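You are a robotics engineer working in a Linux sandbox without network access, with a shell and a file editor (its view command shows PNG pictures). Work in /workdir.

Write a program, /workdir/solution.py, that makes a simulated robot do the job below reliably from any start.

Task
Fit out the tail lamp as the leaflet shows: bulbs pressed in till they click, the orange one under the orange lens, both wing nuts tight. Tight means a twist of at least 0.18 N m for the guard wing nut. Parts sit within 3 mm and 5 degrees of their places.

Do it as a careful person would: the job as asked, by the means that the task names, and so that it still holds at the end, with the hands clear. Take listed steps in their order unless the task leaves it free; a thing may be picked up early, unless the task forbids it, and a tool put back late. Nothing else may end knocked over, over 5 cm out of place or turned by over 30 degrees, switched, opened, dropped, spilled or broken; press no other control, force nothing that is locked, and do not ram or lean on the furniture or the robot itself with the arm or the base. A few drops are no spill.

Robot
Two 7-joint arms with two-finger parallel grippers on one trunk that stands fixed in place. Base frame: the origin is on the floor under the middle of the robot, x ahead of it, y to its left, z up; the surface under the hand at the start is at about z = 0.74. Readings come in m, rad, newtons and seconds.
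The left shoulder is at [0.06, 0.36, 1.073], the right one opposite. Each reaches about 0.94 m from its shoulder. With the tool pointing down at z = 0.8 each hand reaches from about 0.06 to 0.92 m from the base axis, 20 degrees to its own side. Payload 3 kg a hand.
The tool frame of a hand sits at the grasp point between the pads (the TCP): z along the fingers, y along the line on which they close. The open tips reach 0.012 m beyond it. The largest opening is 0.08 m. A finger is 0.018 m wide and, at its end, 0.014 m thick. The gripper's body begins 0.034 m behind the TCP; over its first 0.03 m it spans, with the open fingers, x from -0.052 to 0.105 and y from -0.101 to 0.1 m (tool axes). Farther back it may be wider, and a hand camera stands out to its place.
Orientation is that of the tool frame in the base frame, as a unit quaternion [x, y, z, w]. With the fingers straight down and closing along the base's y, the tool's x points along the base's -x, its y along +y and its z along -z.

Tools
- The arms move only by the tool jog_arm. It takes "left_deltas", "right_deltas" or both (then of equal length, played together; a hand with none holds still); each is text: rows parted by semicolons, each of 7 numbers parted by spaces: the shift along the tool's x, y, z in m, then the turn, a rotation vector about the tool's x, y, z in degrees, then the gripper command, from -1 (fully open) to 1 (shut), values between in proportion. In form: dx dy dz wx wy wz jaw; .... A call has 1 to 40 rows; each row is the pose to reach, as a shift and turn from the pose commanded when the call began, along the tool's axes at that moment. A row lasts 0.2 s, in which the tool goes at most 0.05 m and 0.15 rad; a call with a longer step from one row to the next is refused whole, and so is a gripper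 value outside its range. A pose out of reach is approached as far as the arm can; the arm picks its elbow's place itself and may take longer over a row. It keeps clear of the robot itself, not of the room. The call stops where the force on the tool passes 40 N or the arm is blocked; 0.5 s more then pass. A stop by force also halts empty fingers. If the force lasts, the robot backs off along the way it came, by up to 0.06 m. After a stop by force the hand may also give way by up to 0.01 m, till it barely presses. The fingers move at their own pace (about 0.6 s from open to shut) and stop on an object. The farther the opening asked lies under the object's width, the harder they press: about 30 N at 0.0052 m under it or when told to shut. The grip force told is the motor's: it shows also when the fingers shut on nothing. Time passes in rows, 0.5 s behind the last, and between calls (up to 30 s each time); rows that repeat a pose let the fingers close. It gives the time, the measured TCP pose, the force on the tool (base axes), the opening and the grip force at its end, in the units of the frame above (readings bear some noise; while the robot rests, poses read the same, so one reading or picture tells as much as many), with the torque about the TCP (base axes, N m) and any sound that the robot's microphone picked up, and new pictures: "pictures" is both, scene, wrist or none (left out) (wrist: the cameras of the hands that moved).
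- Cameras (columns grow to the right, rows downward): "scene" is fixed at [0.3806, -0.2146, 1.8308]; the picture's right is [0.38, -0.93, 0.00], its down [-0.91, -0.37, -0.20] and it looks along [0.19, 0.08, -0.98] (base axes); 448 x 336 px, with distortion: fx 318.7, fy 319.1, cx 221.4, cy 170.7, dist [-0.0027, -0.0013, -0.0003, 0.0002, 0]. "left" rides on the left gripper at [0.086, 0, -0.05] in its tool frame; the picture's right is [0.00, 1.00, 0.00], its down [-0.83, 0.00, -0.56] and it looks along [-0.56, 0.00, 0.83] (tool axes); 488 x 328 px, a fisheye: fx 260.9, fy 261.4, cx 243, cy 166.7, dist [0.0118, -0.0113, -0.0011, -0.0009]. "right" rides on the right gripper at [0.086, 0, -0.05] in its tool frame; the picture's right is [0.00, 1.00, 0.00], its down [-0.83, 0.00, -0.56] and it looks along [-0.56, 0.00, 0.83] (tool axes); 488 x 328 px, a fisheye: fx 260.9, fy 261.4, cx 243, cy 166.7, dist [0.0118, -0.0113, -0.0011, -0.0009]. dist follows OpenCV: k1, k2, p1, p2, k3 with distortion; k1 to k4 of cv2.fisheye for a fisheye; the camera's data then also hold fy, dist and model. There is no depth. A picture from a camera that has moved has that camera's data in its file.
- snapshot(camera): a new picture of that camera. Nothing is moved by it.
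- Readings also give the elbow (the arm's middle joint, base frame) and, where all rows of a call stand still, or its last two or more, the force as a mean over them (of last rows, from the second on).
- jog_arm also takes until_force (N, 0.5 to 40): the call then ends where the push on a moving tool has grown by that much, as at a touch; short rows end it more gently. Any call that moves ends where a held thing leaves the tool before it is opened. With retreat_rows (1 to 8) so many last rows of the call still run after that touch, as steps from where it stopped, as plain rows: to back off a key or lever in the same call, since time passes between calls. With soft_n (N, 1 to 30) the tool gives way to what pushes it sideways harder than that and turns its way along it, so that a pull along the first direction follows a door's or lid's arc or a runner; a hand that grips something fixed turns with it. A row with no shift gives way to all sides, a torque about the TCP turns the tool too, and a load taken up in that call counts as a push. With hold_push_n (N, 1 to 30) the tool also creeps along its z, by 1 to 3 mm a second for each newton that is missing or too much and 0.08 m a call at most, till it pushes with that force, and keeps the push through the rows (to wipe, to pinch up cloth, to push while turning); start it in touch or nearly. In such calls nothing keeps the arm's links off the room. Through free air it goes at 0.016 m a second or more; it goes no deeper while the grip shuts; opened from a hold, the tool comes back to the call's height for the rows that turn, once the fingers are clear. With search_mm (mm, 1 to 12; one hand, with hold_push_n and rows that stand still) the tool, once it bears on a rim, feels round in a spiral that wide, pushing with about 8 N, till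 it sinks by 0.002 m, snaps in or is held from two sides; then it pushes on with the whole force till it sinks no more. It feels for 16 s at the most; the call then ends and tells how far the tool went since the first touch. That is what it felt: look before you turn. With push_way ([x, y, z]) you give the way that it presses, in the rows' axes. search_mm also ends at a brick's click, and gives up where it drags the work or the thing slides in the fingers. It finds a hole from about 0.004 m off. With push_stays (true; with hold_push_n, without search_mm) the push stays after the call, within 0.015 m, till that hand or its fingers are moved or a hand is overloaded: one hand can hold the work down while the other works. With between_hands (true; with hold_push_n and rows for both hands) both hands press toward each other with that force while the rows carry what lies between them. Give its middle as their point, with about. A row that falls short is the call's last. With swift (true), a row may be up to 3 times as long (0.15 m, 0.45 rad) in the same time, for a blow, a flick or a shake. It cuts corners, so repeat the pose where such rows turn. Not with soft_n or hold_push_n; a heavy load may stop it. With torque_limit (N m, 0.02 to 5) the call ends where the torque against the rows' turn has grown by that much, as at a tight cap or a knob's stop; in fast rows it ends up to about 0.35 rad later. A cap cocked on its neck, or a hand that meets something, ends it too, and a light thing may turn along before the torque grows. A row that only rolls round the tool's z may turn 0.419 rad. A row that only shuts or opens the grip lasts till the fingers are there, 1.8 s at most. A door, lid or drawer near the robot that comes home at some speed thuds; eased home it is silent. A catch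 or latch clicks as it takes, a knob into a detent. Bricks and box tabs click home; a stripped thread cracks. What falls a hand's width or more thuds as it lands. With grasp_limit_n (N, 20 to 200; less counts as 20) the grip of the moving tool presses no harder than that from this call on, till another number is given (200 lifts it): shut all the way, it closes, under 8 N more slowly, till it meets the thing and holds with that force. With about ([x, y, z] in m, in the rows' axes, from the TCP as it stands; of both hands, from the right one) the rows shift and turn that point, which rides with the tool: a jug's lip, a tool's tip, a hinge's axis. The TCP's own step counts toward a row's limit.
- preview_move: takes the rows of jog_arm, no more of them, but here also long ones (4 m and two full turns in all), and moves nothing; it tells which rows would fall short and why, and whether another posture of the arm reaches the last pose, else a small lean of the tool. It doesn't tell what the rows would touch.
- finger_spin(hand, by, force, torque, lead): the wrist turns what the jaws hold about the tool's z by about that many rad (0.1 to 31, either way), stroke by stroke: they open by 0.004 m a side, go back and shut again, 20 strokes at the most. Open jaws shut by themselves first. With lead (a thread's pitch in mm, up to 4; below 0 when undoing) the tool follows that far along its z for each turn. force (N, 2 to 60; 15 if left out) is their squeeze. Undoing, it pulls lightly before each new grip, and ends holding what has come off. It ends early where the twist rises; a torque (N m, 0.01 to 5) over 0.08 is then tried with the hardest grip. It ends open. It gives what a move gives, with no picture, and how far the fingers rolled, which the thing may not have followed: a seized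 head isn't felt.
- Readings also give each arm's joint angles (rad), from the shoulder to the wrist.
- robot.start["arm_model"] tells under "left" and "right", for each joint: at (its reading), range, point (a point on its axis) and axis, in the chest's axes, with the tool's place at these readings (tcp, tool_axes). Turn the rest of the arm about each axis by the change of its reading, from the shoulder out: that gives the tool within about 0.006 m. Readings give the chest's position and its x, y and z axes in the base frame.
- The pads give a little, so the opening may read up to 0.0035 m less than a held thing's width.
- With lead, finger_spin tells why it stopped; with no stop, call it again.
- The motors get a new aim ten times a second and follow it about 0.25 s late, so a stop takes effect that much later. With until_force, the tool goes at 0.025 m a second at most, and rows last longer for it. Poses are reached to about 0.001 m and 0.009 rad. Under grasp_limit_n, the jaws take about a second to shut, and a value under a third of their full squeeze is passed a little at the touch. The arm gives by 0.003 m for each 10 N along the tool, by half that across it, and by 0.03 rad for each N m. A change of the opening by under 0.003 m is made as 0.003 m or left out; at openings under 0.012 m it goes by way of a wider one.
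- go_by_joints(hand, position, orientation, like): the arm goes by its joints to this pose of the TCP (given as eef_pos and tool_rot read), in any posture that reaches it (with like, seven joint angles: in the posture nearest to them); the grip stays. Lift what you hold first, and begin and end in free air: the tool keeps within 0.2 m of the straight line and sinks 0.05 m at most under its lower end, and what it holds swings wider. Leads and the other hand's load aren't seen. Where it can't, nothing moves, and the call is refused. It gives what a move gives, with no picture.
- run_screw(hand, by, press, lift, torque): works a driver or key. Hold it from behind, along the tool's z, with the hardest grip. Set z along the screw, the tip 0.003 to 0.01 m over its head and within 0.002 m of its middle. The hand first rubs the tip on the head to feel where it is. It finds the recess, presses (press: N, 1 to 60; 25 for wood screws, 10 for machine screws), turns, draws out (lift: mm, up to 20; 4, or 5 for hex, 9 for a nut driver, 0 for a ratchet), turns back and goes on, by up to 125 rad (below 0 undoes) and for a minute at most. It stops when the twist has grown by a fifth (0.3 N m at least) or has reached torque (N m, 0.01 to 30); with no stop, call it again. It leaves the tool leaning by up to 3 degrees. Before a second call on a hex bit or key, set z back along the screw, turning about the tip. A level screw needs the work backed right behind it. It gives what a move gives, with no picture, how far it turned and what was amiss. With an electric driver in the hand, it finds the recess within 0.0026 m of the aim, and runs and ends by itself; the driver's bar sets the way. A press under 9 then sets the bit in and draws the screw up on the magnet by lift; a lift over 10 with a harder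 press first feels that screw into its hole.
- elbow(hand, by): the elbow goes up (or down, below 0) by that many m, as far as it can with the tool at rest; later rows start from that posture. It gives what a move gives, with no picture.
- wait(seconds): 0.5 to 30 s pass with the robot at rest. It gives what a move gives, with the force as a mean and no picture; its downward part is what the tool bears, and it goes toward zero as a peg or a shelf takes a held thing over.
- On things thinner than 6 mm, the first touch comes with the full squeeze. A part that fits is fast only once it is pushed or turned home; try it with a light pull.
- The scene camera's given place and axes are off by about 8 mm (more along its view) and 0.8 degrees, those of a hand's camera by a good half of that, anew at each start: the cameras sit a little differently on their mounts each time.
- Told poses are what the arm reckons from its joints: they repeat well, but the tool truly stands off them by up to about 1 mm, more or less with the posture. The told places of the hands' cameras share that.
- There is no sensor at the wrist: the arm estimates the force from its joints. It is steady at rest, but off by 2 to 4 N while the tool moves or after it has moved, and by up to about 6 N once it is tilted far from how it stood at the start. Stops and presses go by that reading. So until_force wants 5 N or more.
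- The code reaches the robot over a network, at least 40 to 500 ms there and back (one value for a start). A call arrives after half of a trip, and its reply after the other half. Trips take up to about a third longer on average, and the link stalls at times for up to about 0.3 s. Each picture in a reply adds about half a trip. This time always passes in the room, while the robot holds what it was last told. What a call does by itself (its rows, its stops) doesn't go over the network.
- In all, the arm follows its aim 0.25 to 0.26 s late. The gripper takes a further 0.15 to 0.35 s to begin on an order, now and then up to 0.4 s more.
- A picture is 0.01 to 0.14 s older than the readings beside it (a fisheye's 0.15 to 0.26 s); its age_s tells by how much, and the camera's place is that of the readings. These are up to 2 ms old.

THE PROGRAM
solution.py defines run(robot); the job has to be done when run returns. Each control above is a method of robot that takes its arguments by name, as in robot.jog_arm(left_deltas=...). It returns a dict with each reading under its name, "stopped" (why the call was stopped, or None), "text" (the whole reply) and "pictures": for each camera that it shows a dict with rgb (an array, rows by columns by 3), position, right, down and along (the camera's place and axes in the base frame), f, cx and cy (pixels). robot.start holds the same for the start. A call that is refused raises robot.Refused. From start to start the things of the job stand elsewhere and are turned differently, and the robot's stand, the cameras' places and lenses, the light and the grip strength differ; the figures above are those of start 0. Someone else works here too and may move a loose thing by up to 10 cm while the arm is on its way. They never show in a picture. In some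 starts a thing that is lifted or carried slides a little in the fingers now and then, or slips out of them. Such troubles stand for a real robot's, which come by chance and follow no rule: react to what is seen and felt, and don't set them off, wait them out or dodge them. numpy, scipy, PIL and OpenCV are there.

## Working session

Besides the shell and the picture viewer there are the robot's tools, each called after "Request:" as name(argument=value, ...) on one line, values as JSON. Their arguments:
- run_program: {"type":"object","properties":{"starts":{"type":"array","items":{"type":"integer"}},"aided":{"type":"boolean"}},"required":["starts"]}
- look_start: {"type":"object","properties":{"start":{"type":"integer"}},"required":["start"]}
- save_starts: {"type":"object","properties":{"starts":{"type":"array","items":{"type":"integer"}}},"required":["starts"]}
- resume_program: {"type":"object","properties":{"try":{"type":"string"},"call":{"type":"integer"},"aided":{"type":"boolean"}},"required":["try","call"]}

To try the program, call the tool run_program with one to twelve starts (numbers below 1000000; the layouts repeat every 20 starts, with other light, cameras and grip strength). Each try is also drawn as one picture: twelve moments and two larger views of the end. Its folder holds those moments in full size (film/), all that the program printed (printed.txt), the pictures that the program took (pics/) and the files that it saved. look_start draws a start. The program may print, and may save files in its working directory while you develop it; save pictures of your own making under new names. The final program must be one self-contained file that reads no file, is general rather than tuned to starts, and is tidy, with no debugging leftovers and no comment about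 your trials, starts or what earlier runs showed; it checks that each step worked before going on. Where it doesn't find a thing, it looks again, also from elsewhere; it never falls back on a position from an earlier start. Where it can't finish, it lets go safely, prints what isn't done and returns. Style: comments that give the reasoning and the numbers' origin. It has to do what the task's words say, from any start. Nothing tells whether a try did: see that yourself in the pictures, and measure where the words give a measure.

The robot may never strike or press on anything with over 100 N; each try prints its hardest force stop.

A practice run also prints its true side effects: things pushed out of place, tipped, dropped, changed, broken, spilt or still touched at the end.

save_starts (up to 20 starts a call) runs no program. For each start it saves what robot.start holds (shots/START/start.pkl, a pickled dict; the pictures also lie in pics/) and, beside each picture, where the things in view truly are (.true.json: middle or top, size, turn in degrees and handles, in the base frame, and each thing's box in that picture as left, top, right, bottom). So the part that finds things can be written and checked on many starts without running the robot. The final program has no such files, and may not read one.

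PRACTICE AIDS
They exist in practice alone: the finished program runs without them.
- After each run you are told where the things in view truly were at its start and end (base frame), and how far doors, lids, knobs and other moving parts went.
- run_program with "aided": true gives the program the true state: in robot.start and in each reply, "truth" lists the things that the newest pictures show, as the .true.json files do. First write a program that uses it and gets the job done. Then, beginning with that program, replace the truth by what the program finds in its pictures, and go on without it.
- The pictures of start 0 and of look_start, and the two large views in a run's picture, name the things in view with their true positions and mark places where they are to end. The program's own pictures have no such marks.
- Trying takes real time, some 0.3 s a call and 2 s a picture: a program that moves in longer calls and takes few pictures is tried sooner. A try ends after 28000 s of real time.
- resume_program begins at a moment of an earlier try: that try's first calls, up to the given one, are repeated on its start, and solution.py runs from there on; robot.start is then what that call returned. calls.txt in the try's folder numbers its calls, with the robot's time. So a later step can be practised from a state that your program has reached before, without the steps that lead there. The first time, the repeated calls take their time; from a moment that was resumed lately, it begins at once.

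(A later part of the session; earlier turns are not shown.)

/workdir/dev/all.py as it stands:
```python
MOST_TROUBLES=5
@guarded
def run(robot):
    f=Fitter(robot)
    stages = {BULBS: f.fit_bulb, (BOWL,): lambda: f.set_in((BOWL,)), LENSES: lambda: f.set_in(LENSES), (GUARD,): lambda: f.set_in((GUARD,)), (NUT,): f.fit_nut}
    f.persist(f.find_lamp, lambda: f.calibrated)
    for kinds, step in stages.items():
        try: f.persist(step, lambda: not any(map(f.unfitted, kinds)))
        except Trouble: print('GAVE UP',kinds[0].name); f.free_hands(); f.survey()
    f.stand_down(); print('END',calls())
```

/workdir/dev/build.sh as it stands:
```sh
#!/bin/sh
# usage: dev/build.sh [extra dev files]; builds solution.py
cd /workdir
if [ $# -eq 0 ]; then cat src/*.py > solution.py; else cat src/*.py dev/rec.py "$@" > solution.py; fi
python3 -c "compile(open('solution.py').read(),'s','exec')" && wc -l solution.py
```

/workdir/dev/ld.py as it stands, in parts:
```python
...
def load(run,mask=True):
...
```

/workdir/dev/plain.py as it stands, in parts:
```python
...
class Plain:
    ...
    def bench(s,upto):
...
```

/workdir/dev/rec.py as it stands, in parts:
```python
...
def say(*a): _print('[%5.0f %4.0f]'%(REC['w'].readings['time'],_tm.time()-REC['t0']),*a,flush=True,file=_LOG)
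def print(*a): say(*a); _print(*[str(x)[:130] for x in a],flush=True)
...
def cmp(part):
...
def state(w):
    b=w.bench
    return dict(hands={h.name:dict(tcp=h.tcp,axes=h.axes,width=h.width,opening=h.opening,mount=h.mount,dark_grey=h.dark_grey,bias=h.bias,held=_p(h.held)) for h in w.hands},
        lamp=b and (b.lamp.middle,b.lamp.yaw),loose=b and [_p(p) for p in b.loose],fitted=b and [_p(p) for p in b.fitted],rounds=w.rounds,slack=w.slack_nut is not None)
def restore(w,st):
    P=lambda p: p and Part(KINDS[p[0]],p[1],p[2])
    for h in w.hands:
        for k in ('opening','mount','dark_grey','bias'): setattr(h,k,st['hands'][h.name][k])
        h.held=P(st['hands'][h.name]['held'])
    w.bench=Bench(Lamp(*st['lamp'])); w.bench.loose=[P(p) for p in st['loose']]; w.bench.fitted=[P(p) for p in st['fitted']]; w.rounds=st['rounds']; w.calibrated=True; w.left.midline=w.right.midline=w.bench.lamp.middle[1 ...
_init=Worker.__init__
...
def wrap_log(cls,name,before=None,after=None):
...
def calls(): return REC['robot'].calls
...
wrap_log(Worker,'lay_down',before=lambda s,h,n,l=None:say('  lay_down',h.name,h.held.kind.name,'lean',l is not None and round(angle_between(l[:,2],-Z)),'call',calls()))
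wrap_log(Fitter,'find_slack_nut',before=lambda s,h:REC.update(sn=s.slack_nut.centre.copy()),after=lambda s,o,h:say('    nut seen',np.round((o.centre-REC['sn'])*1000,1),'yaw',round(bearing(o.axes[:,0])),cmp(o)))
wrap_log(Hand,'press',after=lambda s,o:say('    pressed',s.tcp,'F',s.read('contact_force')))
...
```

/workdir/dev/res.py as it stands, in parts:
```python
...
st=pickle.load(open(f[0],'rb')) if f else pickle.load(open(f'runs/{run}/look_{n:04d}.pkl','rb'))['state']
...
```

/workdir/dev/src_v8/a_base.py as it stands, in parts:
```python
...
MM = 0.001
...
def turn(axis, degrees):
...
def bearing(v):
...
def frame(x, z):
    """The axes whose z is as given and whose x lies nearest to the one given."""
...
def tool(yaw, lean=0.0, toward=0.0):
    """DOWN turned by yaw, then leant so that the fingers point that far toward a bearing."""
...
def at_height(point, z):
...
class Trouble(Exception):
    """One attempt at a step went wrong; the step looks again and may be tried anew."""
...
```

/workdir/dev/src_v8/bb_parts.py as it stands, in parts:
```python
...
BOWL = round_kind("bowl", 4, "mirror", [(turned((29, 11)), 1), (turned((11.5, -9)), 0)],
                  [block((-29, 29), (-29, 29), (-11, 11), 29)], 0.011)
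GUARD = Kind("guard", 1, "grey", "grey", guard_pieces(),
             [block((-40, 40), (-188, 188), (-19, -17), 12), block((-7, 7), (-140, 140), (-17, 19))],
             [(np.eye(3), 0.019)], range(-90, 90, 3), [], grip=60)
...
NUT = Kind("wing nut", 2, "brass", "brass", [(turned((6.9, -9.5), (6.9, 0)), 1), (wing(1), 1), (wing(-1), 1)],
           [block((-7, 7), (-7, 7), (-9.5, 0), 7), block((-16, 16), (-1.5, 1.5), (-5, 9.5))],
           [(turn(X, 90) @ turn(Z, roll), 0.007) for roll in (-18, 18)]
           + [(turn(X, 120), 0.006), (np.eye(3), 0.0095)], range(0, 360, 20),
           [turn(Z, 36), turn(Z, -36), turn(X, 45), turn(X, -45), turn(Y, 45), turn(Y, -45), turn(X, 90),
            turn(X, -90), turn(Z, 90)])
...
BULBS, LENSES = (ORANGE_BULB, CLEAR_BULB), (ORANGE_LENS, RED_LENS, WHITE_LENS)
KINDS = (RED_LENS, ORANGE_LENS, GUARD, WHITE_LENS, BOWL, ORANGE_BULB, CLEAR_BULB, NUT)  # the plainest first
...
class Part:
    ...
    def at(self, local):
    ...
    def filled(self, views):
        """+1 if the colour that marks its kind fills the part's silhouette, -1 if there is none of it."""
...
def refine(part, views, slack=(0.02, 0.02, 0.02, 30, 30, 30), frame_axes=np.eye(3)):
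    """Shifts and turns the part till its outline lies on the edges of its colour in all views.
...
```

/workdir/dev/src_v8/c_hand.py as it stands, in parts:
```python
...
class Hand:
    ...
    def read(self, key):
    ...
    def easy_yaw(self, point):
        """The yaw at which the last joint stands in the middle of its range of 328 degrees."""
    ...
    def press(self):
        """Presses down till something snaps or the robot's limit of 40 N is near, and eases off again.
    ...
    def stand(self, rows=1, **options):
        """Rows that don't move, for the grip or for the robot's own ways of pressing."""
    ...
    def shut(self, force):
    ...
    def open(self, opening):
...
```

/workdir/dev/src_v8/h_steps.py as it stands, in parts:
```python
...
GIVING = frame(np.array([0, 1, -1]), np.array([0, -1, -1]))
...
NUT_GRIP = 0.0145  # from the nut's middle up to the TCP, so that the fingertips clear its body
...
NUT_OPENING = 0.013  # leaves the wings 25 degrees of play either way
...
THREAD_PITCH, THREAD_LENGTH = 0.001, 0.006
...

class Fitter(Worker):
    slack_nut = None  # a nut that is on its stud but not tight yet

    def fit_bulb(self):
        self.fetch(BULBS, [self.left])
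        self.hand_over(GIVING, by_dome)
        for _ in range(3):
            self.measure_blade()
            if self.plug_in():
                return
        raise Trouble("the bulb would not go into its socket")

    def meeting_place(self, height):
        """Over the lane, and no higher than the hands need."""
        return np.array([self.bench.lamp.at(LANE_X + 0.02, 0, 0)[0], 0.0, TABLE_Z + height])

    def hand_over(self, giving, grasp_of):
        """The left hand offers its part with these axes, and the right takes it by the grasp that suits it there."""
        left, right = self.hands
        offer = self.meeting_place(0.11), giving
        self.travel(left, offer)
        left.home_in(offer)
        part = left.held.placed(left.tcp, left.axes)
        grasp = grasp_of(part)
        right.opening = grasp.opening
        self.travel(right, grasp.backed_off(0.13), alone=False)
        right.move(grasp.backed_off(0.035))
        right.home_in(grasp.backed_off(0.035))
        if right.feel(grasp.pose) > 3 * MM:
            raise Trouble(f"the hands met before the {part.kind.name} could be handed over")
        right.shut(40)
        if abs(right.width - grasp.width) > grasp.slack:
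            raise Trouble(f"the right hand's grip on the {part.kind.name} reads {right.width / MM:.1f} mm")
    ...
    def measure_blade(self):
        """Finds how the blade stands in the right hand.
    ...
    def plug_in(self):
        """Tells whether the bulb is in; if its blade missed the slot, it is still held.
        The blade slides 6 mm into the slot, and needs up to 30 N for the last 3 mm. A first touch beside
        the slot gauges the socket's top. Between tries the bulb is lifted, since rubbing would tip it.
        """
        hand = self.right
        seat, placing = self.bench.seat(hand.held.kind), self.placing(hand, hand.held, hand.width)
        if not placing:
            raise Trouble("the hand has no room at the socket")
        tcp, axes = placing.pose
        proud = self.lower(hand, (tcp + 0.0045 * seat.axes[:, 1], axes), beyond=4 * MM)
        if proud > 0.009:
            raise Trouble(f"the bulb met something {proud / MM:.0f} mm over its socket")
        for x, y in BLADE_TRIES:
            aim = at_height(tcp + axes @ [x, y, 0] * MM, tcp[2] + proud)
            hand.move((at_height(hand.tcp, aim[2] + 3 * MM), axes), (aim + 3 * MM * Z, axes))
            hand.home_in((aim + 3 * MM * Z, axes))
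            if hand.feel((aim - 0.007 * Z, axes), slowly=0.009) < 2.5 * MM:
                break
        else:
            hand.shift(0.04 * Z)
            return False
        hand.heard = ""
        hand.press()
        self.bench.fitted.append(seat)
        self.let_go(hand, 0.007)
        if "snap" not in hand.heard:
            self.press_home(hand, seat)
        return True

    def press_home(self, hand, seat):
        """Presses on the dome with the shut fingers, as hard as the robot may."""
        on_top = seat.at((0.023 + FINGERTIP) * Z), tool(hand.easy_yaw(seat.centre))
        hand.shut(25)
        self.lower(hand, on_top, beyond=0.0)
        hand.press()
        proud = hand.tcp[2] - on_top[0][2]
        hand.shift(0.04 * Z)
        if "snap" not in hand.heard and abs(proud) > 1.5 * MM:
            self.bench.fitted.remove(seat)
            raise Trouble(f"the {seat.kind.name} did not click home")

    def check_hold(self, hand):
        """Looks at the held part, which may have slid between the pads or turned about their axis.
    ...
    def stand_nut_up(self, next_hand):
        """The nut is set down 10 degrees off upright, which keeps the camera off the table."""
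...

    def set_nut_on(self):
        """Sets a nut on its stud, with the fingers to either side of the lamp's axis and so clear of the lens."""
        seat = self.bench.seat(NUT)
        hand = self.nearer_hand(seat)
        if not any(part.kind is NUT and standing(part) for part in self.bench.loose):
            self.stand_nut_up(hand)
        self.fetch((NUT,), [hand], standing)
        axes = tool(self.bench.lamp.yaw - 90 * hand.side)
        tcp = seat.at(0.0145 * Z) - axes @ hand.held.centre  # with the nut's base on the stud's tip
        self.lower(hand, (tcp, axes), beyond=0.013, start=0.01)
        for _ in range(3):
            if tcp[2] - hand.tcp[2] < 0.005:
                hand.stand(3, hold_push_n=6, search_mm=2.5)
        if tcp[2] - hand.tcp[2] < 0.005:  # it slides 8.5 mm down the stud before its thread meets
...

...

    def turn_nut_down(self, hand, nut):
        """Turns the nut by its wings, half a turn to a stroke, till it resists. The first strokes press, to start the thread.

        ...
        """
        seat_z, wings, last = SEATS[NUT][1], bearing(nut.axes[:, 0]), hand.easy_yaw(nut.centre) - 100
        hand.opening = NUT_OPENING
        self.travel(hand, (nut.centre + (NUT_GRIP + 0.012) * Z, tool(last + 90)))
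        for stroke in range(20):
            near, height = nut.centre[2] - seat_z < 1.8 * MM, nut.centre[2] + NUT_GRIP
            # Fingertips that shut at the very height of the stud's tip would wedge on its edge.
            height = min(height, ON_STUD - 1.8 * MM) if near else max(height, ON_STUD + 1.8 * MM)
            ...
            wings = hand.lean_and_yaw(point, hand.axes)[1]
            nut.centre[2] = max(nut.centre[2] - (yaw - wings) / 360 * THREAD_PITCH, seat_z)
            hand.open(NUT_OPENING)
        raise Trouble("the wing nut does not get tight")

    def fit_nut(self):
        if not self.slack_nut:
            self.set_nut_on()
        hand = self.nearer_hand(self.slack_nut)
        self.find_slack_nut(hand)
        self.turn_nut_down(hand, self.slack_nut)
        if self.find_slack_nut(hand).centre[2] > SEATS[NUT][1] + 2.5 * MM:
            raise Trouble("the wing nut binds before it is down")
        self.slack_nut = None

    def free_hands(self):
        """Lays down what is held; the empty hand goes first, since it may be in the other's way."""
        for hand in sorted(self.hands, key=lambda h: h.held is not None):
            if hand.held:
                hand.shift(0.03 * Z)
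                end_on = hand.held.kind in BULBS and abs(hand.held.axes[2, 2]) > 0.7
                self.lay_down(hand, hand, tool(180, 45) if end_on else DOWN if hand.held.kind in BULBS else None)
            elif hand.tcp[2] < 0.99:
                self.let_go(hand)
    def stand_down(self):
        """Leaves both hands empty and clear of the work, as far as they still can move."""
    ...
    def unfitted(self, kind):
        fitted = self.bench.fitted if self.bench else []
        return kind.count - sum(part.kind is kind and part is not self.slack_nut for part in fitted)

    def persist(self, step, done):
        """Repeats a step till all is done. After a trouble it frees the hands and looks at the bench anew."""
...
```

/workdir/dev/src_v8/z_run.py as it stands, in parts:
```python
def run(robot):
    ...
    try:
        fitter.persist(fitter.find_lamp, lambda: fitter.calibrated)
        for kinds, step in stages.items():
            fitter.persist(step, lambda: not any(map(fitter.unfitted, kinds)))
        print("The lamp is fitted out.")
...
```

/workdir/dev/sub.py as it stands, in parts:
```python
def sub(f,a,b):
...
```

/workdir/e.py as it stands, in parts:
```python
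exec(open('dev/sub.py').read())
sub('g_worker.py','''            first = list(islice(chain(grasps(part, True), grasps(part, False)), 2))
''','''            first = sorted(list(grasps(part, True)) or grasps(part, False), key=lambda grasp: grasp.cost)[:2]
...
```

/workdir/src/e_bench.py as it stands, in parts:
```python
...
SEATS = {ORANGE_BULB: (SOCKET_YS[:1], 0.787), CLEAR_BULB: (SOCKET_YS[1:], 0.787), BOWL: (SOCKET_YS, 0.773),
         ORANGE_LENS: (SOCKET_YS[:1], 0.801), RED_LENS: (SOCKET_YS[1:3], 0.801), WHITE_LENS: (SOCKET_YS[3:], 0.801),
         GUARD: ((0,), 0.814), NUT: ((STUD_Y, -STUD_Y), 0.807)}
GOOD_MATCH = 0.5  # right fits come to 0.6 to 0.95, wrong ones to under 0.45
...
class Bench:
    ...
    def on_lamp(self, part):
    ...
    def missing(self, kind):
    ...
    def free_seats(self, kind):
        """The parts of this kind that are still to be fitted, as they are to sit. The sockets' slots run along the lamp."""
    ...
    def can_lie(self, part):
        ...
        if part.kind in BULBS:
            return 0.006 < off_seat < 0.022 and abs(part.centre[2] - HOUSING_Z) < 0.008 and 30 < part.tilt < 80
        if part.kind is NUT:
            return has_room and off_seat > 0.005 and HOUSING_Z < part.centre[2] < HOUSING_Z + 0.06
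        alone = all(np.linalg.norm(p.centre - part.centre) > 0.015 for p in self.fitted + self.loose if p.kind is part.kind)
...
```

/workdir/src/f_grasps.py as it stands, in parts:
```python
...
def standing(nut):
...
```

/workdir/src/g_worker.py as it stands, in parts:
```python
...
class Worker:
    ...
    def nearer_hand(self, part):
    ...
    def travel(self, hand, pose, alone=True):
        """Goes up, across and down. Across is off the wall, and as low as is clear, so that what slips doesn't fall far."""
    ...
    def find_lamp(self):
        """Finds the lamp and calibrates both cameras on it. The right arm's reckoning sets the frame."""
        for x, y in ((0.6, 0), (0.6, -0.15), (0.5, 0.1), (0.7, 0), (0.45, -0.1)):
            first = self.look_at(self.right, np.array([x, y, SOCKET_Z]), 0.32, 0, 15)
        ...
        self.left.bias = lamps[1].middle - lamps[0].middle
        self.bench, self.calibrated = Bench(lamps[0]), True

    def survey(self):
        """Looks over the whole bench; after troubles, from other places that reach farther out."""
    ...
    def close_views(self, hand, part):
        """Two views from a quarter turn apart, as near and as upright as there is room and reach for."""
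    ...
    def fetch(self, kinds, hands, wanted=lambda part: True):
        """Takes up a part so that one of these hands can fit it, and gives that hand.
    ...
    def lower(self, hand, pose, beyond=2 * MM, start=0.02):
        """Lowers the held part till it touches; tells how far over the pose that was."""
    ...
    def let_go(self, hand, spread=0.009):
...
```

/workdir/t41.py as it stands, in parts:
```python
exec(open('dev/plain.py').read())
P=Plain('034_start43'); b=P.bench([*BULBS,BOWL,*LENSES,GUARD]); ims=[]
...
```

```bash
cd /workdir && cat > e1.py <<'EOF'
exec(open('dev/sub.py').read())
sub('e_bench.py','30 < part.tilt < 80','38 < part.tilt < 80')
sub('e_bench.py','off_seat > 0.005 and','off_seat > 0.012 and')
s=open('src/h_steps.py').read()
a=s.index('class Fitter(Worker):'); b=s.index('    def meeting_place(')
s=s[:a]+'''class Fitter(Worker):
    thread_left = THREAD_LENGTH  # by the count of its turns, for the nut that is being fitted

    def find_on_seat(self, hand, seat):
        """The bulb or nut that stands on this seat, home or not, or None. Its height shows to 1.5 mm."""
        views = self.close_views(hand, seat)
        guesses = [Part(seat.kind, seat.centre + rise * MM * Z, turn(Z, yaw))
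                   for rise, yaw in product((1, 5), range(0, 180, 30))]
        seen = max((refine(guess, views, (0.003, 0.003, 0.004, 2, 2, 30)) for guess in guesses), key=lambda p: p.match)
        return seen if seen.match > GOOD_MATCH and seen.filled(views) > seat.kind.least_fill else None

    def fit_bulb(self):
        """A bulb that is unaccounted for may stand in its socket already, from an attempt that was broken off."""
        for seat in [self.bench.seat(kind) for kind in BULBS if self.bench.missing(kind)]:
            if self.find_on_seat(self.right, seat):
                return self.press_home(self.right, seat)
        self.fetch(BULBS, [self.left])
        self.hand_over(GIVING, by_dome)
        for _ in range(3):
            self.measure_blade()
            if self.plug_in():
                return
        raise Trouble("the bulb would not go into its socket")

'''+s[b:]
a=s.index('    def set_nut_on(self):'); b=s.index('    def turn_nut_down(')
s=s[:a]+'''    def set_nut_on(self, hand, seat):
        """Sets a nut on its stud, with the fingers to either side of the lamp's axis and so clear of the lens."""
        if not any(part.kind is NUT and standing(part) for part in self.bench.loose):
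            self.stand_nut_up(hand)
        self.fetch((NUT,), [hand], standing)
        axes = tool(self.bench.lamp.yaw - 90 * hand.side)
        tcp = seat.at(0.0145 * Z) - axes @ hand.held.centre  # with the nut's base on the stud's tip
        self.lower(hand, (tcp, axes), beyond=0.013, start=0.01)
        for _ in range(3):
            if tcp[2] - hand.tcp[2] < 0.005:
                hand.stand(3, hold_push_n=6, search_mm=2.5)
        if tcp[2] - hand.tcp[2] < 0.005:  # it slides 8.5 mm down the stud before its thread meets
            raise Trouble("the wing nut did not go onto its stud")
        self.let_go(hand, 0.006)

'''+s[b:]
a=s.index('    def fit_nut(self):'); b=s.index('    def free_hands(')
s=s[:a]+'''    def fit_nut(self):
        """As with a bulb, a nut that is unaccounted for may be on its stud already."""
        seat = self.bench.seat(NUT)
        hand = self.nearer_hand(seat)
        nut = self.bench.missing(NUT) and self.find_on_seat(hand, seat)
        if not nut:
            self.set_nut_on(hand, seat)
            nut = self.find_on_seat(hand, seat)
        if not nut:
            raise Trouble("the wing nut is not seen on its stud")
        self.turn_nut_down(hand, nut)
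        nut = self.find_on_seat(hand, seat)
        if not nut or nut.centre[2] > seat.centre[2] + 2.5 * MM:
            raise Trouble("the wing nut resists, but is not seen to be down")
        self.bench.fitted.append(nut)
        self.thread_left = THREAD_LENGTH

'''+s[b:]
open('src/h_steps.py','w').write(s)
sub('h_steps.py','''        seat_z, wings, last = SEATS[NUT][1], bearing(nut.axes[:, 0]), hand.easy_yaw(nut.centre) - 100
        hand.opening = NUT_OPENING
        self.travel(hand, (nut.centre + (NUT_GRIP + 0.012) * Z, tool(last + 90)))
        for stroke in range(20):
            near, height = nut.centre[2] - seat_z < 1.8 * MM, nut.centre[2] + NUT_GRIP
''','''        lowest, wings, last = SEATS[NUT][1] + NUT_GRIP, bearing(nut.axes[:, 0]), hand.easy_yaw(nut.centre) - 100
        hand.opening = NUT_OPENING
        self.travel(hand, (at_height(nut.centre, lowest + 0.03), tool(last + 90)))
        for stroke in range(20):
            near, height = self.thread_left < 1.8 * MM, lowest + self.thread_left
''')
sub('h_steps.py','''            nut.centre[2] = max(nut.centre[2] - (yaw - wings) / 360 * THREAD_PITCH, seat_z)
''','''            self.thread_left = max(self.thread_left - (yaw - wings) / 360 * THREAD_PITCH, 0)
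''')
sub('h_steps.py','''        fitted = self.bench.fitted if self.bench else []
        return kind.count - sum(part.kind is kind and part is not self.slack_nut for part in fitted)
''','''        return len(self.bench.free_seats(kind)) if self.bench else kind.count
''')
sub('h_steps.py','''        hand.press()
        self.bench.fitted.append(seat)
        self.let_go(hand, 0.007)
        if "snap" not in hand.heard:
            self.press_home(hand, seat)
        return True
''','''        hand.press()
        self.let_go(hand, 0.007)
        if "snap" in hand.heard:
            self.bench.fitted.append(seat)
        else:
            self.press_home(hand, seat)
        return True
''')
sub('h_steps.py','''        hand.shut(25)
        self.lower(hand, on_top, beyond=0.0)
''','''        hand.heard = ""
        hand.shut(25)
        self.lower(hand, on_top, beyond=0.0, start=0.03)
''')
sub('h_steps.py','''            self.bench.fitted.remove(seat)
            raise Trouble(f"the {seat.kind.name} did not click home")
''','''            raise Trouble(f"the {seat.kind.name} did not click home")
        self.bench.fitted.append(seat)
''')
sub('h_steps.py','axes), beyond=4 * MM)','axes), beyond=4 * MM, start=0.04)')
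sub('g_worker.py','''        self.bench, self.calibrated = Bench(lamps[0]), True
''','''        self.bench, self.calibrated = Bench(lamps[0]), True
''')
sub('z_run.py','''        fitter.persist(fitter.find_lamp, lambda: fitter.calibrated)
''','''        fitter.persist(fitter.find_lamp, lambda: fitter.calibrated)
        fitter.persist(fitter.survey, lambda: fitter.bench.loose)
''')
# dev
sub('dev/rec.py',",slack=w.slack_nut is not None)",",thread=w.thread_left)")
sub('dev/rec.py',"; w.slack_nut=w.bench.fitted[-1] if st.get('slack') else None","; w.thread_left=st.get('thread',THREAD_LENGTH)")
s=open('dev/rec.py').read(); a=s.index("wrap_log(Fitter,'find_slack_nut'"); b=s.index('\n',a)
s=s[:a]+"wrap_log(Fitter,'find_on_seat',after=lambda s,o,h,seat:say('    on seat',o and (np.round((o.centre-seat.centre)*1000,1).tolist(),'yaw',round(bearing(o.axes[:,0])),cmp(o))))"+s[b:]
open('dev/rec.py','w').write(s)
sub('dev/all.py',"    f.persist(f.find_lamp, lambda: f.calibrated)\n","    f.persist(f.find_lamp, lambda: f.calibrated); f.survey()\n")
EOF
python3 e1.py; grep -n slack_nut src/*.py dev/*.py | cut -c1-120; grep -n "DROP" runs/033_start2[123]/log.txt runs/033_start38/log.txt | grep "bulb\|nut" | cut -c1-170; ls dev
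```

```text
runs/033_start21/log.txt:36:[  273  327] DROP orange bulb right at [0.6026 0.0472 0.8007] lamp [-0.001  0.127] w 0.0 call 173
runs/033_start21/log.txt:279:[ 1727 2467] DROP wing nut left at [0.6256 0.0583 0.8544] lamp [0.034 0.132] w 0.0 call 1126
runs/033_start22/log.txt:19:[  168  196] DROP clear bulb right at [0.5532 0.0602 0.8008] lamp [-0.    0.04] w 0.0192 call 93
runs/033_start22/log.txt:92:[  649  772] DROP clear bulb left at [0.4236 0.0602 0.7703] lamp [-0.13  0.04] w 0.0 call 371
runs/033_start22/log.txt:194:[ 1286 1604] DROP wing nut left at [0.554  0.1975 0.8318] lamp [0.001 0.177] w 0.0 call 750
runs/033_start23/log.txt:13:[  151  145] DROP clear bulb right at [0.5483 0.0126 0.8159] lamp [-0.005  0.042] w 0.0 call 83
runs/033_start38/log.txt:27:[  253  312] DROP clear bulb right at [0.5496 0.0128 0.8166] lamp [-0.004  0.042] w 0.0 call 138
runs/033_start38/log.txt:49:[  402  649] DROP clear bulb right at [0.554  0.0098 0.8076] lamp [0.    0.039] w 0.0194 call 219
runs/033_start38/log.txt:305:[ 2266 4261] DROP wing nut left at [0.5872 0.109  0.8595] lamp [0.034 0.139] w 0.0 call 1145
_r.py
all.py
base0.py
base1.py
brief.py
build.sh
bulbs.py
cam0.py
collect.py
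drop.py
e1.py
e2.py
e3.py
e4.py
fault.py
full.py
ld.py
plain.py
rec.py
res.py
src_v1
src_v2
src_v3
src_v4
src_v5
src_v6
src_v7
src_v8
sub.py
```

```bash
cd /workdir && cat dev/res.py; cat > e1.py <<'EOF'
exec(open('dev/sub.py').read())
sub('z_run.py','''        fitter.persist(fitter.find_lamp, lambda: fitter.calibrated)
        fitter.persist(fitter.survey, lambda: fitter.bench.loose)
''','''        fitter.persist(fitter.find_lamp, lambda: fitter.calibrated)
''')
sub('g_worker.py','''        self.bench, self.calibrated = Bench(lamps[0]), True
''','''        self.bench, self.calibrated = Bench(lamps[0]), True
        self.survey()
''')
sub('g_worker.py','''        """Finds the lamp and calibrates both cameras on it. The right arm's reckoning sets the frame."""
''','''        """Finds the lamp, calibrates both cameras on it and looks round. The right arm's reckoning sets the frame."""
''')
sub('dev/all.py',"; f.survey()\n    for kinds","\n    for kinds")
EOF
python3 e1.py; cat > dev/mkres.py <<'EOF'
# usage: mkres.py run call n_steps : builds a solution that recovers from that moment and does n steps
import sys,glob,pickle,os
run,call,n,step=sys.argv[1],int(sys.argv[2]),int(sys.argv[3]),sys.argv[4]
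if run.endswith('.pkl'): st=pickle.load(open(run,'rb'))
else:
    f=next(f for f in sorted(glob.glob(f'runs/{run}/look_*.pkl')) if int(f[-8:-4])>call); st=pickle.load(open(f,'rb'))['state']
for h in st['hands'].values(): h['held']=None; h['opening']=0.0
open('dev/_r.py','w').write(f'''
MOST_TROUBLES=4
@guarded
def run(robot):
    f=Fitter(robot); restore(f,_pk.loads({pickle.dumps(st)!r}))
    for h in f.hands: h.opening=h.width
    f.free_hands(); f.survey(); n0=len(f.bench.fitted)
    say('loose on lamp',[cmp(p) for p in f.bench.loose if f.bench.on_lamp(p)])
    try: f.persist({step},lambda: len(f.bench.fitted)>=n0+{n})
    except Trouble: print('GAVE UP')
    f.stand_down(); print('END',calls())
''')
os.system('dev/build.sh dev/_r.py')
EOF
python3 dev/mkres.py 033_start23 83 1 f.fit_bulb; sed -n '80,88p' runs/033_start23/calls.txt
```

```text
# usage: python3 dev/res.py run statecall 'body' [resume call]  -> solution.py that resumes there
import sys,pickle,subprocess,glob
run,n,body=sys.argv[1],int(sys.argv[2]),sys.argv[3]
if body.endswith('.py'): body=open(body).read()
f=glob.glob(f'runs/{run}/state_{n:04d}.pkl')
st=pickle.load(open(f[0],'rb')) if f else pickle.load(open(f'runs/{run}/look_{n:04d}.pkl','rb'))['state']
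s0=int(run.split('start')[1]); S=pickle.load(open(f'shots/{s0%20}/start.pkl','rb'))
call=int(sys.argv[4]) if len(sys.argv)>4 else n
open('dev/_r.py','w').write(f'''
MOST_TROUBLES=3
@guarded
def run(robot):
    robot.start.setdefault('arm_model',_pk.loads({pickle.dumps(S['arm_model'])!r}))
    f=Fitter(robot); restore(f,_pk.loads({pickle.dumps(st)!r})); REC['robot'].calls={call}
    stage=lambda step,*kinds: f.persist(step,lambda: not any(map(f.unfitted,kinds)))
    def truth(word,cam='scene'):
        o=robot.snapshot(camera=cam); REC['robot'].calls+=1
        return o['time'],[(t['centre'],t['tilt'],t['yaw']) for t in o['truth'] if word in t['name']]
'''+''.join('    '+l+'\n' for l in body.split('\n'))+"    print('END',calls())\n")
subprocess.run(['dev/build.sh','dev/_r.py']); print('resume at',call)
1892 solution.py
80 146.6 s jog_arm
81 148.0 s jog_arm
82 149.4 s jog_arm
83 151.4 s jog_arm
84 152.9 s jog_arm
85 154.3 s jog_arm
86 156.4 s jog_arm
87 159.4 s go_by_joints
88 159.7 s snapshot
```

```bash
cd /workdir && rm dev/mkres.py && cat > dev/b_bulb.py <<'EOF'
for h in f.hands: h.opening=h.width; h.held=None
f.free_hands(); f.survey(); n0=len(f.bench.fitted)
say('loose on lamp',[cmp(p) for p in f.bench.loose if f.bench.on_lamp(p)])
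f.persist(f.fit_bulb,lambda: len(f.bench.fitted)>n0)
EOF
python3 dev/res.py 033_start23 88 dev/b_bulb.py 83
```

```text
1897 solution.py
resume at 83
```

Request:
resume_program(try="033_start23", call=83, aided=true)

```text
start 23: the program ran to its end; ended at 310 s after 89 calls; force stops 0; side effects: none; picture: runs/035_start23/film.png
truly, at the start (base frame, m): lamp guard middle [0.77, -0.03, 0.771], turned -90.0 degrees; reflector bowl middle [0.545, -0.28, 0.763], turned -90.0 degrees; orange lens middle [0.665, -0.08, 0.767], turned -90.0 degrees; reflector bowl middle [0.514, -0.362, 0.763], turned 28.0 degrees; red lens middle [0.658, 0.142, 0.767], turned -19.0 degrees; reflector bowl middle [0.668, -0.263, 0.763], turned -159.0 degrees; red lens middle [0.665, -0.18, 0.767], turned -90.0 degrees; reflector bowl middle [0.725, -0.354, 0.763], turned -141.0 degrees; white lens middle [0.665, 0.02, 0.767], turned -90.0 degrees; orange bulb middle [0.466, 0.219, 0.75], turned -162.0 degrees; clear bulb middle [0.449, 0.075, 0.75], turned -50.0 degrees; clear bulb middle [0.587, 0.337, 0.762], turned -95.0 degrees; clear bulb middle [0.461, 0.312, 0.75], turned 148.0 degrees; guard wing nut middle [0.644, 0.355, 0.759], turned 163.0 degrees; guard wing nut middle [0.708, 0.283, 0.759], turned 44.0 degrees; tail lamp housing middle [0.549, -0.024, 0.782], turned -90.0 degrees
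truly, at the end (base frame, m): lamp guard middle [0.77, -0.03, 0.771], turned -90.0 degrees; reflector bowl middle [0.545, -0.28, 0.763], turned -90.0 degrees; orange lens middle [0.665, -0.08, 0.767], turned -90.0 degrees; reflector bowl middle [0.514, -0.362, 0.763], turned 28.0 degrees; red lens middle [0.658, 0.142, 0.767], turned -19.0 degrees; reflector bowl middle [0.668, -0.263, 0.763], turned -159.0 degrees; red lens middle [0.665, -0.18, 0.767], turned -90.0 degrees; reflector bowl middle [0.725, -0.354, 0.763], turned -141.0 degrees; white lens middle [0.665, 0.02, 0.767], turned -90.0 degrees; orange bulb middle [0.466, 0.219, 0.75], turned -162.0 degrees; clear bulb middle [0.449, 0.075, 0.75], turned -50.0 degrees; clear bulb middle [0.414, -0.025, 0.75], turned -58.0 degrees; clear bulb middle [0.553, 0.012, 0.787], turned -89.0 degrees; guard wing nut middle [0.642, 0.356, 0.759], turned 163.0 degrees; guard wing nut middle [0.706, 0.282, 0.759], turned 44.0 degrees; tail lamp housing middle [0.549, -0.024, 0.782], turned -90.0 degrees
END 171
```

```bash
cd /workdir && cut -c1-180 runs/035_start23/log.txt | head -30
```

```text
[  151    0] RECOVER call 83
[  179   23] survey missing [] call 101
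[  179   23] loose on lamp ['clear bulb at [0.5577 0.0226 0.7878] tilt 64 m0.77 | err [ 0.7  1.6 -1.2] true tilt 62 yaw 144.0']
[  179   23] == fit_bulb  call 101
[  187   30]   inspect left ['clear bulb at [0.5573 0.0228 0.7883] tilt 64 m0.77 | err [ 0.3  1.8 -0.7] true tilt 62 yaw 144.0']
[  187   31]   pick left clear bulb call 105 tcp [0.5573 0.024  0.8062] lean 26 open 26 w 18 cost 11.5 feel 3
[  202   51]     shut left 0.0182 24.9 z 0.8066 F [1.2, -0.7, 0.9]
[  203   53]   lay_down left clear bulb lean False call 113
[  211   61]     lowered left over -0.9 xy err [0.4 0.3] at [ 0.425  -0.0286  0.7745]
[  222   70]   inspect left ['clear bulb at [0.4609 0.3125 0.75  ] tilt 90 m0.93 | err [-0.1  0.5 -0. ] true tilt 90 yaw 148.0']
[  222   70]   pick left clear bulb call 124 tcp [0.4576 0.3075 0.754 ] lean 0 open 28 w 19 cost 0.0 feel 0
[  233   78]     shut left 0.019 24.1 z 0.7535 F [0.7, -0.4, 0.2]
[  234   80]   hand_over call 130
[  237   83]    REFUSED go_by_joints it found no way there; nothing moved after call 131 (array([  9.,   1.,  -1., 156.,   1.,  23.,  65.]), array([  39.,   16.,    0.,  136.,   97
[  264  114]     shut right 0.0186 31.2 z 0.8644 F [0.6, -0.1, -2.9]
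[  272  123]     blade 146 [ 0.6 -1. ] 0.37/0.020
[  276  130]     blade 147 [-0.8 -0. ] 0.37/0.028
[  296  152]     lowered right over 1.1 xy err [ 0.2 -0.4] at [0.549  0.0123 0.8131]
[  300  162]     peck short 0.1 [-0.1  0.1] F [1.0, -1.5, 1.8]
[  305  194]    heard snap call 168
[  307  200]     pressed [0.5535 0.0128 0.8039] F [0.5, 1.7, 1.6]
[  310  207] END 171
```

```bash
cd /workdir && ls runs/033_start21/look_01[78]* runs/033_start22/look_009* runs/033_start22/look_075* runs/033_start38/look_014*; python3 dev/res.py 033_start21 178 dev/b_bulb.py 173
```

```text
runs/033_start21/look_0178.pkl
runs/033_start21/look_0180.pkl
runs/033_start21/look_0182.pkl
runs/033_start21/look_0185.pkl
runs/033_start21/look_0187.pkl
runs/033_start21/look_0189.pkl
runs/033_start22/look_0098.pkl
runs/033_start22/look_0755.pkl
runs/033_start22/look_0757.pkl
runs/033_start22/look_0759.pkl
runs/033_start38/look_0143.pkl
runs/033_start38/look_0145.pkl
runs/033_start38/look_0147.pkl
1897 solution.py
resume at 173
```

Request:
resume_program(try="033_start21", call=173, aided=true)

```text
start 21: the program ran to its end; ended at 411 s after 84 calls; force stops 0; side effects: none; picture: runs/036_start21/film.png
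truly, at the start (base frame, m): lamp guard middle [0.82, -0.08, 0.771], turned -90.0 degrees; reflector bowl middle [0.525, -0.333, 0.758], turned -89.0 degrees; orange lens middle [0.715, -0.13, 0.767], turned -90.0 degrees; reflector bowl middle [0.642, -0.485, 0.762], turned 27.0 degrees; red lens middle [0.734, 0.056, 0.767], turned 180.0 degrees; reflector bowl middle [0.667, -0.349, 0.763], turned -4.0 degrees; red lens middle [0.715, -0.23, 0.767], turned -90.0 degrees; reflector bowl middle [0.81, -0.333, 0.763], turned 92.0 degrees; white lens middle [0.715, -0.03, 0.767], turned -90.0 degrees; orange bulb middle [0.64, 0.259, 0.762], turned -99.0 degrees; clear bulb middle [0.497, 0.256, 0.75], turned -5.0 degrees; clear bulb middle [0.491, 0.144, 0.75], turned 15.0 degrees; clear bulb middle [0.561, 0.211, 0.762], turned 102.0 degrees; guard wing nut middle [0.701, 0.201, 0.759], turned 14.0 degrees; guard wing nut middle [0.812, 0.195, 0.759], turned -90.0 degrees; tail lamp housing middle [0.599, -0.074, 0.782], turned -90.0 degrees
truly, at the end (base frame, m): lamp guard middle [0.82, -0.08, 0.771], turned -90.0 degrees; reflector bowl middle [0.525, -0.333, 0.758], turned -89.0 degrees; orange lens middle [0.715, -0.13, 0.767], turned -90.0 degrees; reflector bowl middle [0.642, -0.485, 0.762], turned 27.0 degrees; red lens middle [0.734, 0.056, 0.767], turned 180.0 degrees; reflector bowl middle [0.667, -0.349, 0.763], turned -4.0 degrees; red lens middle [0.715, -0.23, 0.767], turned -90.0 degrees; reflector bowl middle [0.81, -0.333, 0.763], turned 92.0 degrees; white lens middle [0.715, -0.03, 0.767], turned -90.0 degrees; orange bulb middle [0.374, 0.002, 0.75], turned 104.0 degrees; clear bulb middle [0.603, -0.038, 0.787], turned 90.0 degrees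; clear bulb middle [0.509, 0.053, 0.75], turned 151.0 degrees; clear bulb middle [0.603, -0.122, 0.787], turned 89.0 degrees; guard wing nut middle [0.699, 0.2, 0.759], turned 14.0 degrees; guard wing nut middle [0.812, 0.193, 0.759], turned -89.0 degrees; tail lamp housing middle [0.599, -0.074, 0.782], turned -90.0 degrees
END 256
```

```bash
cd /workdir && cut -c1-180 runs/036_start21/log.txt | head -24; python3 dev/res.py 033_start22 98 dev/b_bulb.py 93
```

```text
[  273    0] RECOVER call 173
[  296   22] survey missing [] call 191
[  296   22] loose on lamp ['orange bulb at [0.6015 0.0329 0.7913] tilt 54 m0.78 | err [-1.5  0.9  2.3] true tilt 47 yaw 91.0']
[  296   22] == fit_bulb  call 191
[  304   29]   inspect left ['orange bulb at [0.602  0.034  0.7899] tilt 55 m0.61 | err [-1.   2.   0.9] true tilt 47 yaw 91.0']
[  304   30]   pick left orange bulb call 195 tcp [0.6041 0.0219 0.8065] lean 0 open 28 w 19 cost 7.0 feel 0
[  315   40]     shut left 0.0191 22.5 z 0.8076 F [0.8, -1.3, 1.4]
[  316   43]   lay_down left orange bulb lean False call 201
[  329   56]     lowered left over 3.8 xy err [0.5 0.1] at [0.3854 0.0055 0.7744]
[  338   64]   inspect left ['clear bulb at [0.5601 0.2133 0.762 ] tilt 90 m0.86 | err [ 1.1  1.3 -0. ] true tilt 90 yaw 143.0']
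[  338   64]   pick left clear bulb call 215 tcp [0.5564 0.2085 0.766 ] lean 0 open 28 w 19 cost 0.0 feel 0
[  349   71]     shut left 0.0191 22.8 z 0.7664 F [-0.7, -0.4, 2.6]
[  350   73]   hand_over call 221
[  351   75]    REFUSED go_by_joints it found no way there; nothing moved after call 222 (array([ 18.,  18.,  -1., 134.,   1.,  28.,  68.]), array([  35.,   22.,    0.,  129.,   91
[  374  102]     shut right 0.0187 39.4 z 0.8641 F [0.6, -0.6, 0.7]
[  381  111]     blade 12 [ 1.6 -0. ] 0.27/0.024
[  385  117]     blade 11 [-1.2  1.4] 0.25/0.034
[  400  135]     lowered right over 1.1 xy err [0. 0.] at [ 0.5989 -0.1211  0.8131]
[  403  142]     peck short 0.7 [0.  0.5] F [-1.3, 0.9, 1.6]
[  407  167]    heard snap call 253
[  409  171]     pressed [ 0.6031 -0.1213  0.8041] F [-0.9, -0.2, 2.4]
[  411  175] END 256
1897 solution.py
resume at 93
```

Request:
resume_program(try="033_start22", call=93, aided=true)

```text
start 22: the program ran to its end; ended at 222 s after 33 calls; force stops 0; side effects: none; picture: runs/037_start22/film.png
truly, at the start (base frame, m): lamp guard middle [0.77, 0.02, 0.771], turned -90.0 degrees; reflector bowl middle [0.478, -0.295, 0.758], turned -82.0 degrees; orange lens middle [0.665, -0.03, 0.767], turned -90.0 degrees; reflector bowl middle [0.558, -0.388, 0.761], turned 36.0 degrees; red lens middle [0.672, 0.198, 0.767], turned -6.0 degrees; reflector bowl middle [0.666, -0.258, 0.763], turned 179.0 degrees; red lens middle [0.677, -0.132, 0.767], turned -90.0 degrees; reflector bowl middle [0.715, -0.37, 0.763], turned 41.0 degrees; white lens middle [0.665, 0.07, 0.767], turned -90.0 degrees; orange bulb middle [0.461, 0.359, 0.75], turned 98.0 degrees; clear bulb middle [0.583, 0.369, 0.762], turned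 -66.0 degrees; clear bulb middle [0.474, 0.167, 0.75], turned 151.0 degrees; clear bulb middle [0.441, 0.295, 0.75], turned -98.0 degrees; guard wing nut middle [0.654, 0.41, 0.759], turned -30.0 degrees; guard wing nut middle [0.715, 0.374, 0.759], turned 171.0 degrees; tail lamp housing middle [0.549, 0.026, 0.782], turned -90.0 degrees
truly, at the end (base frame, m): lamp guard middle [0.77, 0.02, 0.771], turned -90.0 degrees; reflector bowl middle [0.478, -0.295, 0.758], turned -82.0 degrees; orange lens middle [0.665, -0.03, 0.767], turned -90.0 degrees; reflector bowl middle [0.558, -0.388, 0.761], turned 36.0 degrees; red lens middle [0.672, 0.198, 0.767], turned -6.0 degrees; reflector bowl middle [0.666, -0.258, 0.763], turned 179.0 degrees; red lens middle [0.677, -0.132, 0.767], turned -90.0 degrees; reflector bowl middle [0.715, -0.37, 0.763], turned 41.0 degrees; white lens middle [0.665, 0.07, 0.767], turned -90.0 degrees; orange bulb middle [0.461, 0.359, 0.75], turned 98.0 degrees; clear bulb middle [0.553, 0.062, 0.787], turned 90.0 degrees; clear bulb middle [0.474, 0.167, 0.75], turned 151.0 degrees; clear bulb middle [0.441, 0.295, 0.75], turned -98.0 degrees; guard wing nut middle [0.652, 0.411, 0.759], turned -30.0 degrees; guard wing nut middle [0.713, 0.374, 0.759], turned 172.0 degrees; tail lamp housing middle [0.549, 0.026, 0.782], turned -90.0 degrees
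END 126
```

```bash
cd /workdir && cut -c1-180 runs/037_start22/log.txt | head -24
```

```text
[  168    0] RECOVER call 93
[  191   33] survey missing [('clear bulb', 1)] call 111
[  191   33] loose on lamp []
[  191   33] == fit_bulb  call 111
[  206   45]     on seat ([-0.4, 0.6, 2.1], 'yaw', -13, 'clear bulb at [0.5531 0.0631 0.7891] tilt 3 m0.74 | err [0.1 1.1 1.1] true tilt 0 yaw 90.0')
[  210   47]     shut right 0.0 25.7 z 0.8610 F [-1.1, -0.4, -1.1]
[  214   52]     lowered right over 1.2 xy err [0.2 0.1] at [0.5535 0.0625 0.822 ]
[  218   82]    heard snap call 124
[  220   89]     pressed [0.5538 0.0629 0.822 ] F [0.4, 1.4, 3.4]
[  222   93] END 126
```

```bash
cd /workdir && cat > dev/mkstate.py <<'EOF'
exec(open('dev/plain.py').read())
run,call,upto=sys.argv[1],int(sys.argv[2]),int(sys.argv[3]); P=Plain(run)
b=P.bench([*BULBS,BOWL,*LENSES,GUARD][:upto])
st=dict(hands={n:dict(opening=0.08,mount=P.cal[n][0],dark_grey=P.cal[n][1],bias=P.cal[n][2],held=None) for n in ('left','right')},lamp=(P.lamp.middle,P.lamp.yaw),loose=[],fitted=[(KINDS.index(p.kind),p.centre,p.axes) for p in b.fitted],rounds=0)
pickle.dump(st,open(f'runs/{run}/state_{call:04d}.pkl','wb'))
EOF
python3 dev/mkstate.py 034_start44 505 7; cat > dev/b_nut.py <<'EOF'
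for h in f.hands: h.opening=h.width; h.held=None
f.free_hands(); f.survey(); n0=len(f.bench.fitted)
say('loose',[cmp(p) for p in f.bench.loose])
f.persist(f.fit_nut,lambda: len(f.bench.fitted)>n0)
EOF
python3 dev/res.py 034_start44 505 dev/b_nut.py
```

```text
1897 solution.py
resume at 505
```

Request:
resume_program(try="034_start44", call=505)

```text
start 44: the program ran to its end; ended at 1054 s after 172 calls; force stops 0; side effects: none; picture: runs/038_start44/film.png
truly, at the start (base frame, m): lamp guard middle [0.77, -0.08, 0.771], turned -90.0 degrees; reflector bowl middle [0.462, -0.345, 0.751], turned -36.0 degrees; orange lens middle [0.646, -0.127, 0.767], turned 90.0 degrees; reflector bowl middle [0.584, -0.335, 0.763], turned 155.0 degrees; red lens middle [0.664, 0.099, 0.767], turned 71.0 degrees; reflector bowl middle [0.754, -0.379, 0.763], turned -44.0 degrees; red lens middle [0.665, -0.23, 0.767], turned -90.0 degrees; reflector bowl middle [0.637, -0.466, 0.763], turned 18.0 degrees; white lens middle [0.665, -0.03, 0.767], turned -90.0 degrees; orange bulb middle [0.597, 0.282, 0.762], turned -140.0 degrees; clear bulb middle [0.45, 0.072, 0.75], turned -49.0 degrees; clear bulb middle [0.459, -0.092, 0.75], turned -130.0 degrees; clear bulb middle [0.445, 0.032, 0.75], turned -82.0 degrees; guard wing nut middle [0.727, 0.309, 0.759], turned 103.0 degrees; guard wing nut middle [0.758, 0.18, 0.759], turned 174.0 degrees; tail lamp housing middle [0.549, -0.074, 0.782], turned -90.0 degrees
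truly, at the end (base frame, m): lamp guard middle [0.553, -0.08, 0.816], turned -90.0 degrees; orange lens middle [0.553, 0.046, 0.802], turned 49.0 degrees; red lens middle [0.553, -0.121, 0.801], turned 68.0 degrees; red lens middle [0.553, -0.038, 0.801], turned -87.0 degrees; white lens middle [0.553, -0.205, 0.801], turned -106.0 degrees; guard wing nut middle [0.727, 0.312, 0.758], turned 103.0 degrees; guard wing nut middle [0.552, 0.097, 0.807], turned -122.0 degrees; tail lamp housing middle [0.549, -0.074, 0.782], turned -90.0 degrees; tail lamp job board middle [0.655, -0.08, 0.751], turned -90.0 degrees; tail lamp leaflet middle [0.935, -0.08, 0.873], turned -90.0 degrees
END 677
```

```bash
cd /workdir; grep -v "roll \|shut left 0.00" runs/038_start44/log.txt | cut -c1-180 | head -30; python3 dev/res.py 033_start22 755 dev/b_nut.py 750
```

```text
[  775    0] RECOVER call 505
[  794   18] survey missing [] call 523
[  794   18] == set_nut_on  call 523
[  805   28]   pick left wing nut call 528 tcp [0.681  0.0788 0.7666] lean 8 open 23 w 20 cost 9.0 feel 3
[  815   45]     shut left 0.0132 27.1 z 0.7652 F [1.3, 0.8, 6.1]
[  816   49]   lay_down left wing nut lean False call 534
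[  824   59]     lowered left over -0.0 xy err [-0.1 -0.2] at [0.6779 0.0806 0.7652]
[  834   79]   pick left wing nut call 547 tcp [0.6767 0.0806 0.7655] lean 0 open 23 w 14 cost 0.0 feel 0
[  851   92]     shut left 0.0132 26.9 z 0.7655 F [2.4, 2.4, 1.4]
[  861  113]     lowered left over -7.7 xy err [ 0.6 -0.9] at [0.553  0.0975 0.8255]
[  870  123] == turn_nut_down  call 570
[ 1054 1142] END 677
1897 solution.py
resume at 750
```

Request:
resume_program(try="033_start22", call=750, aided=true)

```text
start 22: the program ran to its end; ended at 1644 s after 162 calls; force stops 2, the hardest at 48 N; side effects: none; picture: runs/039_start22/film.png
truly, at the start (base frame, m): lamp guard middle [0.77, 0.02, 0.771], turned -90.0 degrees; reflector bowl middle [0.478, -0.295, 0.758], turned -82.0 degrees; orange lens middle [0.665, -0.03, 0.767], turned -90.0 degrees; reflector bowl middle [0.558, -0.388, 0.761], turned 36.0 degrees; red lens middle [0.672, 0.198, 0.767], turned -6.0 degrees; reflector bowl middle [0.666, -0.258, 0.763], turned 179.0 degrees; red lens middle [0.677, -0.132, 0.767], turned -90.0 degrees; reflector bowl middle [0.715, -0.37, 0.763], turned 41.0 degrees; white lens middle [0.665, 0.07, 0.767], turned -90.0 degrees; orange bulb middle [0.461, 0.359, 0.75], turned 98.0 degrees; clear bulb middle [0.583, 0.369, 0.762], turned -66.0 degrees; clear bulb middle [0.474, 0.167, 0.75], turned 151.0 degrees; clear bulb middle [0.441, 0.295, 0.75], turned -98.0 degrees; guard wing nut middle [0.654, 0.41, 0.759], turned -30.0 degrees; guard wing nut middle [0.715, 0.374, 0.759], turned 171.0 degrees; tail lamp housing middle [0.549, 0.026, 0.782], turned -90.0 degrees
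truly, at the end (base frame, m): lamp guard middle [0.568, 0.022, 0.828], turned -87.0 degrees; reflector bowl middle [0.471, -0.311, 0.757], turned -77.0 degrees; orange lens middle [0.553, 0.147, 0.801], turned -86.0 degrees; red lens middle [0.687, 0.193, 0.768], turned -37.0 degrees; reflector bowl middle [0.553, 0.062, 0.773], turned 179.0 degrees; red lens middle [0.553, -0.021, 0.801], turned -89.0 degrees; white lens middle [0.553, -0.105, 0.801], turned -73.0 degrees; clear bulb middle [0.553, 0.062, 0.787], turned 90.0 degrees; clear bulb middle [0.474, 0.167, 0.75], turned 151.0 degrees; clear bulb middle [0.373, 0.128, 0.75], turned -121.0 degrees; guard wing nut middle [0.552, 0.194, 0.823], turned 91.0 degrees; guard wing nut middle [0.674, 0.18, 0.765], turned 137.0 degrees; tail lamp housing middle [0.549, 0.026, 0.782], turned -90.0 degrees; tail lamp job board middle [0.655, 0.02, 0.751], turned -90.0 degrees
Trouble: the wing nut did not go onto its stud.
Trouble: no wing nut lies as it is needed.
Trouble: no wing nut lies as it is needed.
CRASH Trouble('no wing nut lies as it is needed') ['run', 'persist', 'fit_nut', 'set_nut_on', 'stand_nut_up', 'fetch']
```

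```bash
cd /workdir; grep -v "roll \|shut left 0.00" runs/039_start22/log.txt | cut -c1-180 | head -30
```

```text
[ 1311    0] RECOVER call 750
[ 1340   30] survey missing [('clear bulb', 1), ('wing nut', 1)] call 769
[ 1353   39]     on seat None
[ 1353   39] == set_nut_on  call 774
[ 1360   44]   pick left wing nut call 778 tcp [0.7118 0.3736 0.7668] lean 9 open 28 w 17 cost 0.0 feel 3
[ 1376   74]     shut left 0.0169 23.0 z 0.7653 F [-1.5, 0.7, 4.7]
[ 1377   82]   hand_over call 784
[ 1403  112]     shut right 0.0302 32.9 z 0.8539 F [-2.8, 1.0, -0.5]
[ 1407  115]   lay_down right wing nut lean 20 call 796
[ 1422  130]     lowered right over -0.8 xy err [-0.9 -0.4] at [ 0.3736 -0.0206  0.7591]
[ 1437  142]   pick left wing nut call 811 tcp [ 0.3734 -0.024   0.7535] lean 0 open 23 w 14 cost 0.4 feel 0
[ 1449  150]     shut left 0.0133 21.8 z 0.7529 F [1.7, -0.7, -0.5]
[ 1462  221]     lowered left over 11.6 xy err [-0.4 -0.1] at [0.5538 0.1976 0.8249]
[ 1480  397]     push {'hold_push_n': 6, 'search_mm': 2.5} tcp [0.5538 0.1953 0.8336] F [4.8, 1.4, 5.4] w 0.0133
[ 1496  563]     push {'hold_push_n': 6, 'search_mm': 2.5} tcp [0.5509 0.1919 0.8337] F [5.2, -1.7, 4.9] w 0.0135
[ 1514  685]     push {'hold_push_n': 6, 'search_mm': 2.5} tcp [0.5523 0.192  0.8328] F [2.5, 1.3, 4.3] w 0.0133
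[ 1514  685] Trouble: the wing nut did not go onto its stud.
[ 1514  685] RECOVER call 828
[ 1516  692]   lay_down left wing nut lean False call 829
[ 1527  742]     lowered left over 21.8 xy err [ 0.9 -0.3] at [0.6787 0.1803 0.7649]
[ 1553  791] survey missing [('clear bulb', 1), ('wing nut', 2)] call 856
[ 1566  799]     on seat None
[ 1566  799] == set_nut_on  call 861
[ 1586  819] survey missing [('wing nut', 2)] call 876
[ 1586  819] Trouble: no wing nut lies as it is needed.
[ 1586  819] RECOVER call 876
[ 1612  842] survey missing [('clear bulb', 1), ('wing nut', 2)] call 893
[ 1623  849]     on seat None
[ 1623  849] == set_nut_on  call 897
[ 1644  868] survey missing [('clear bulb', 1), ('wing nut', 2)] call 912
```

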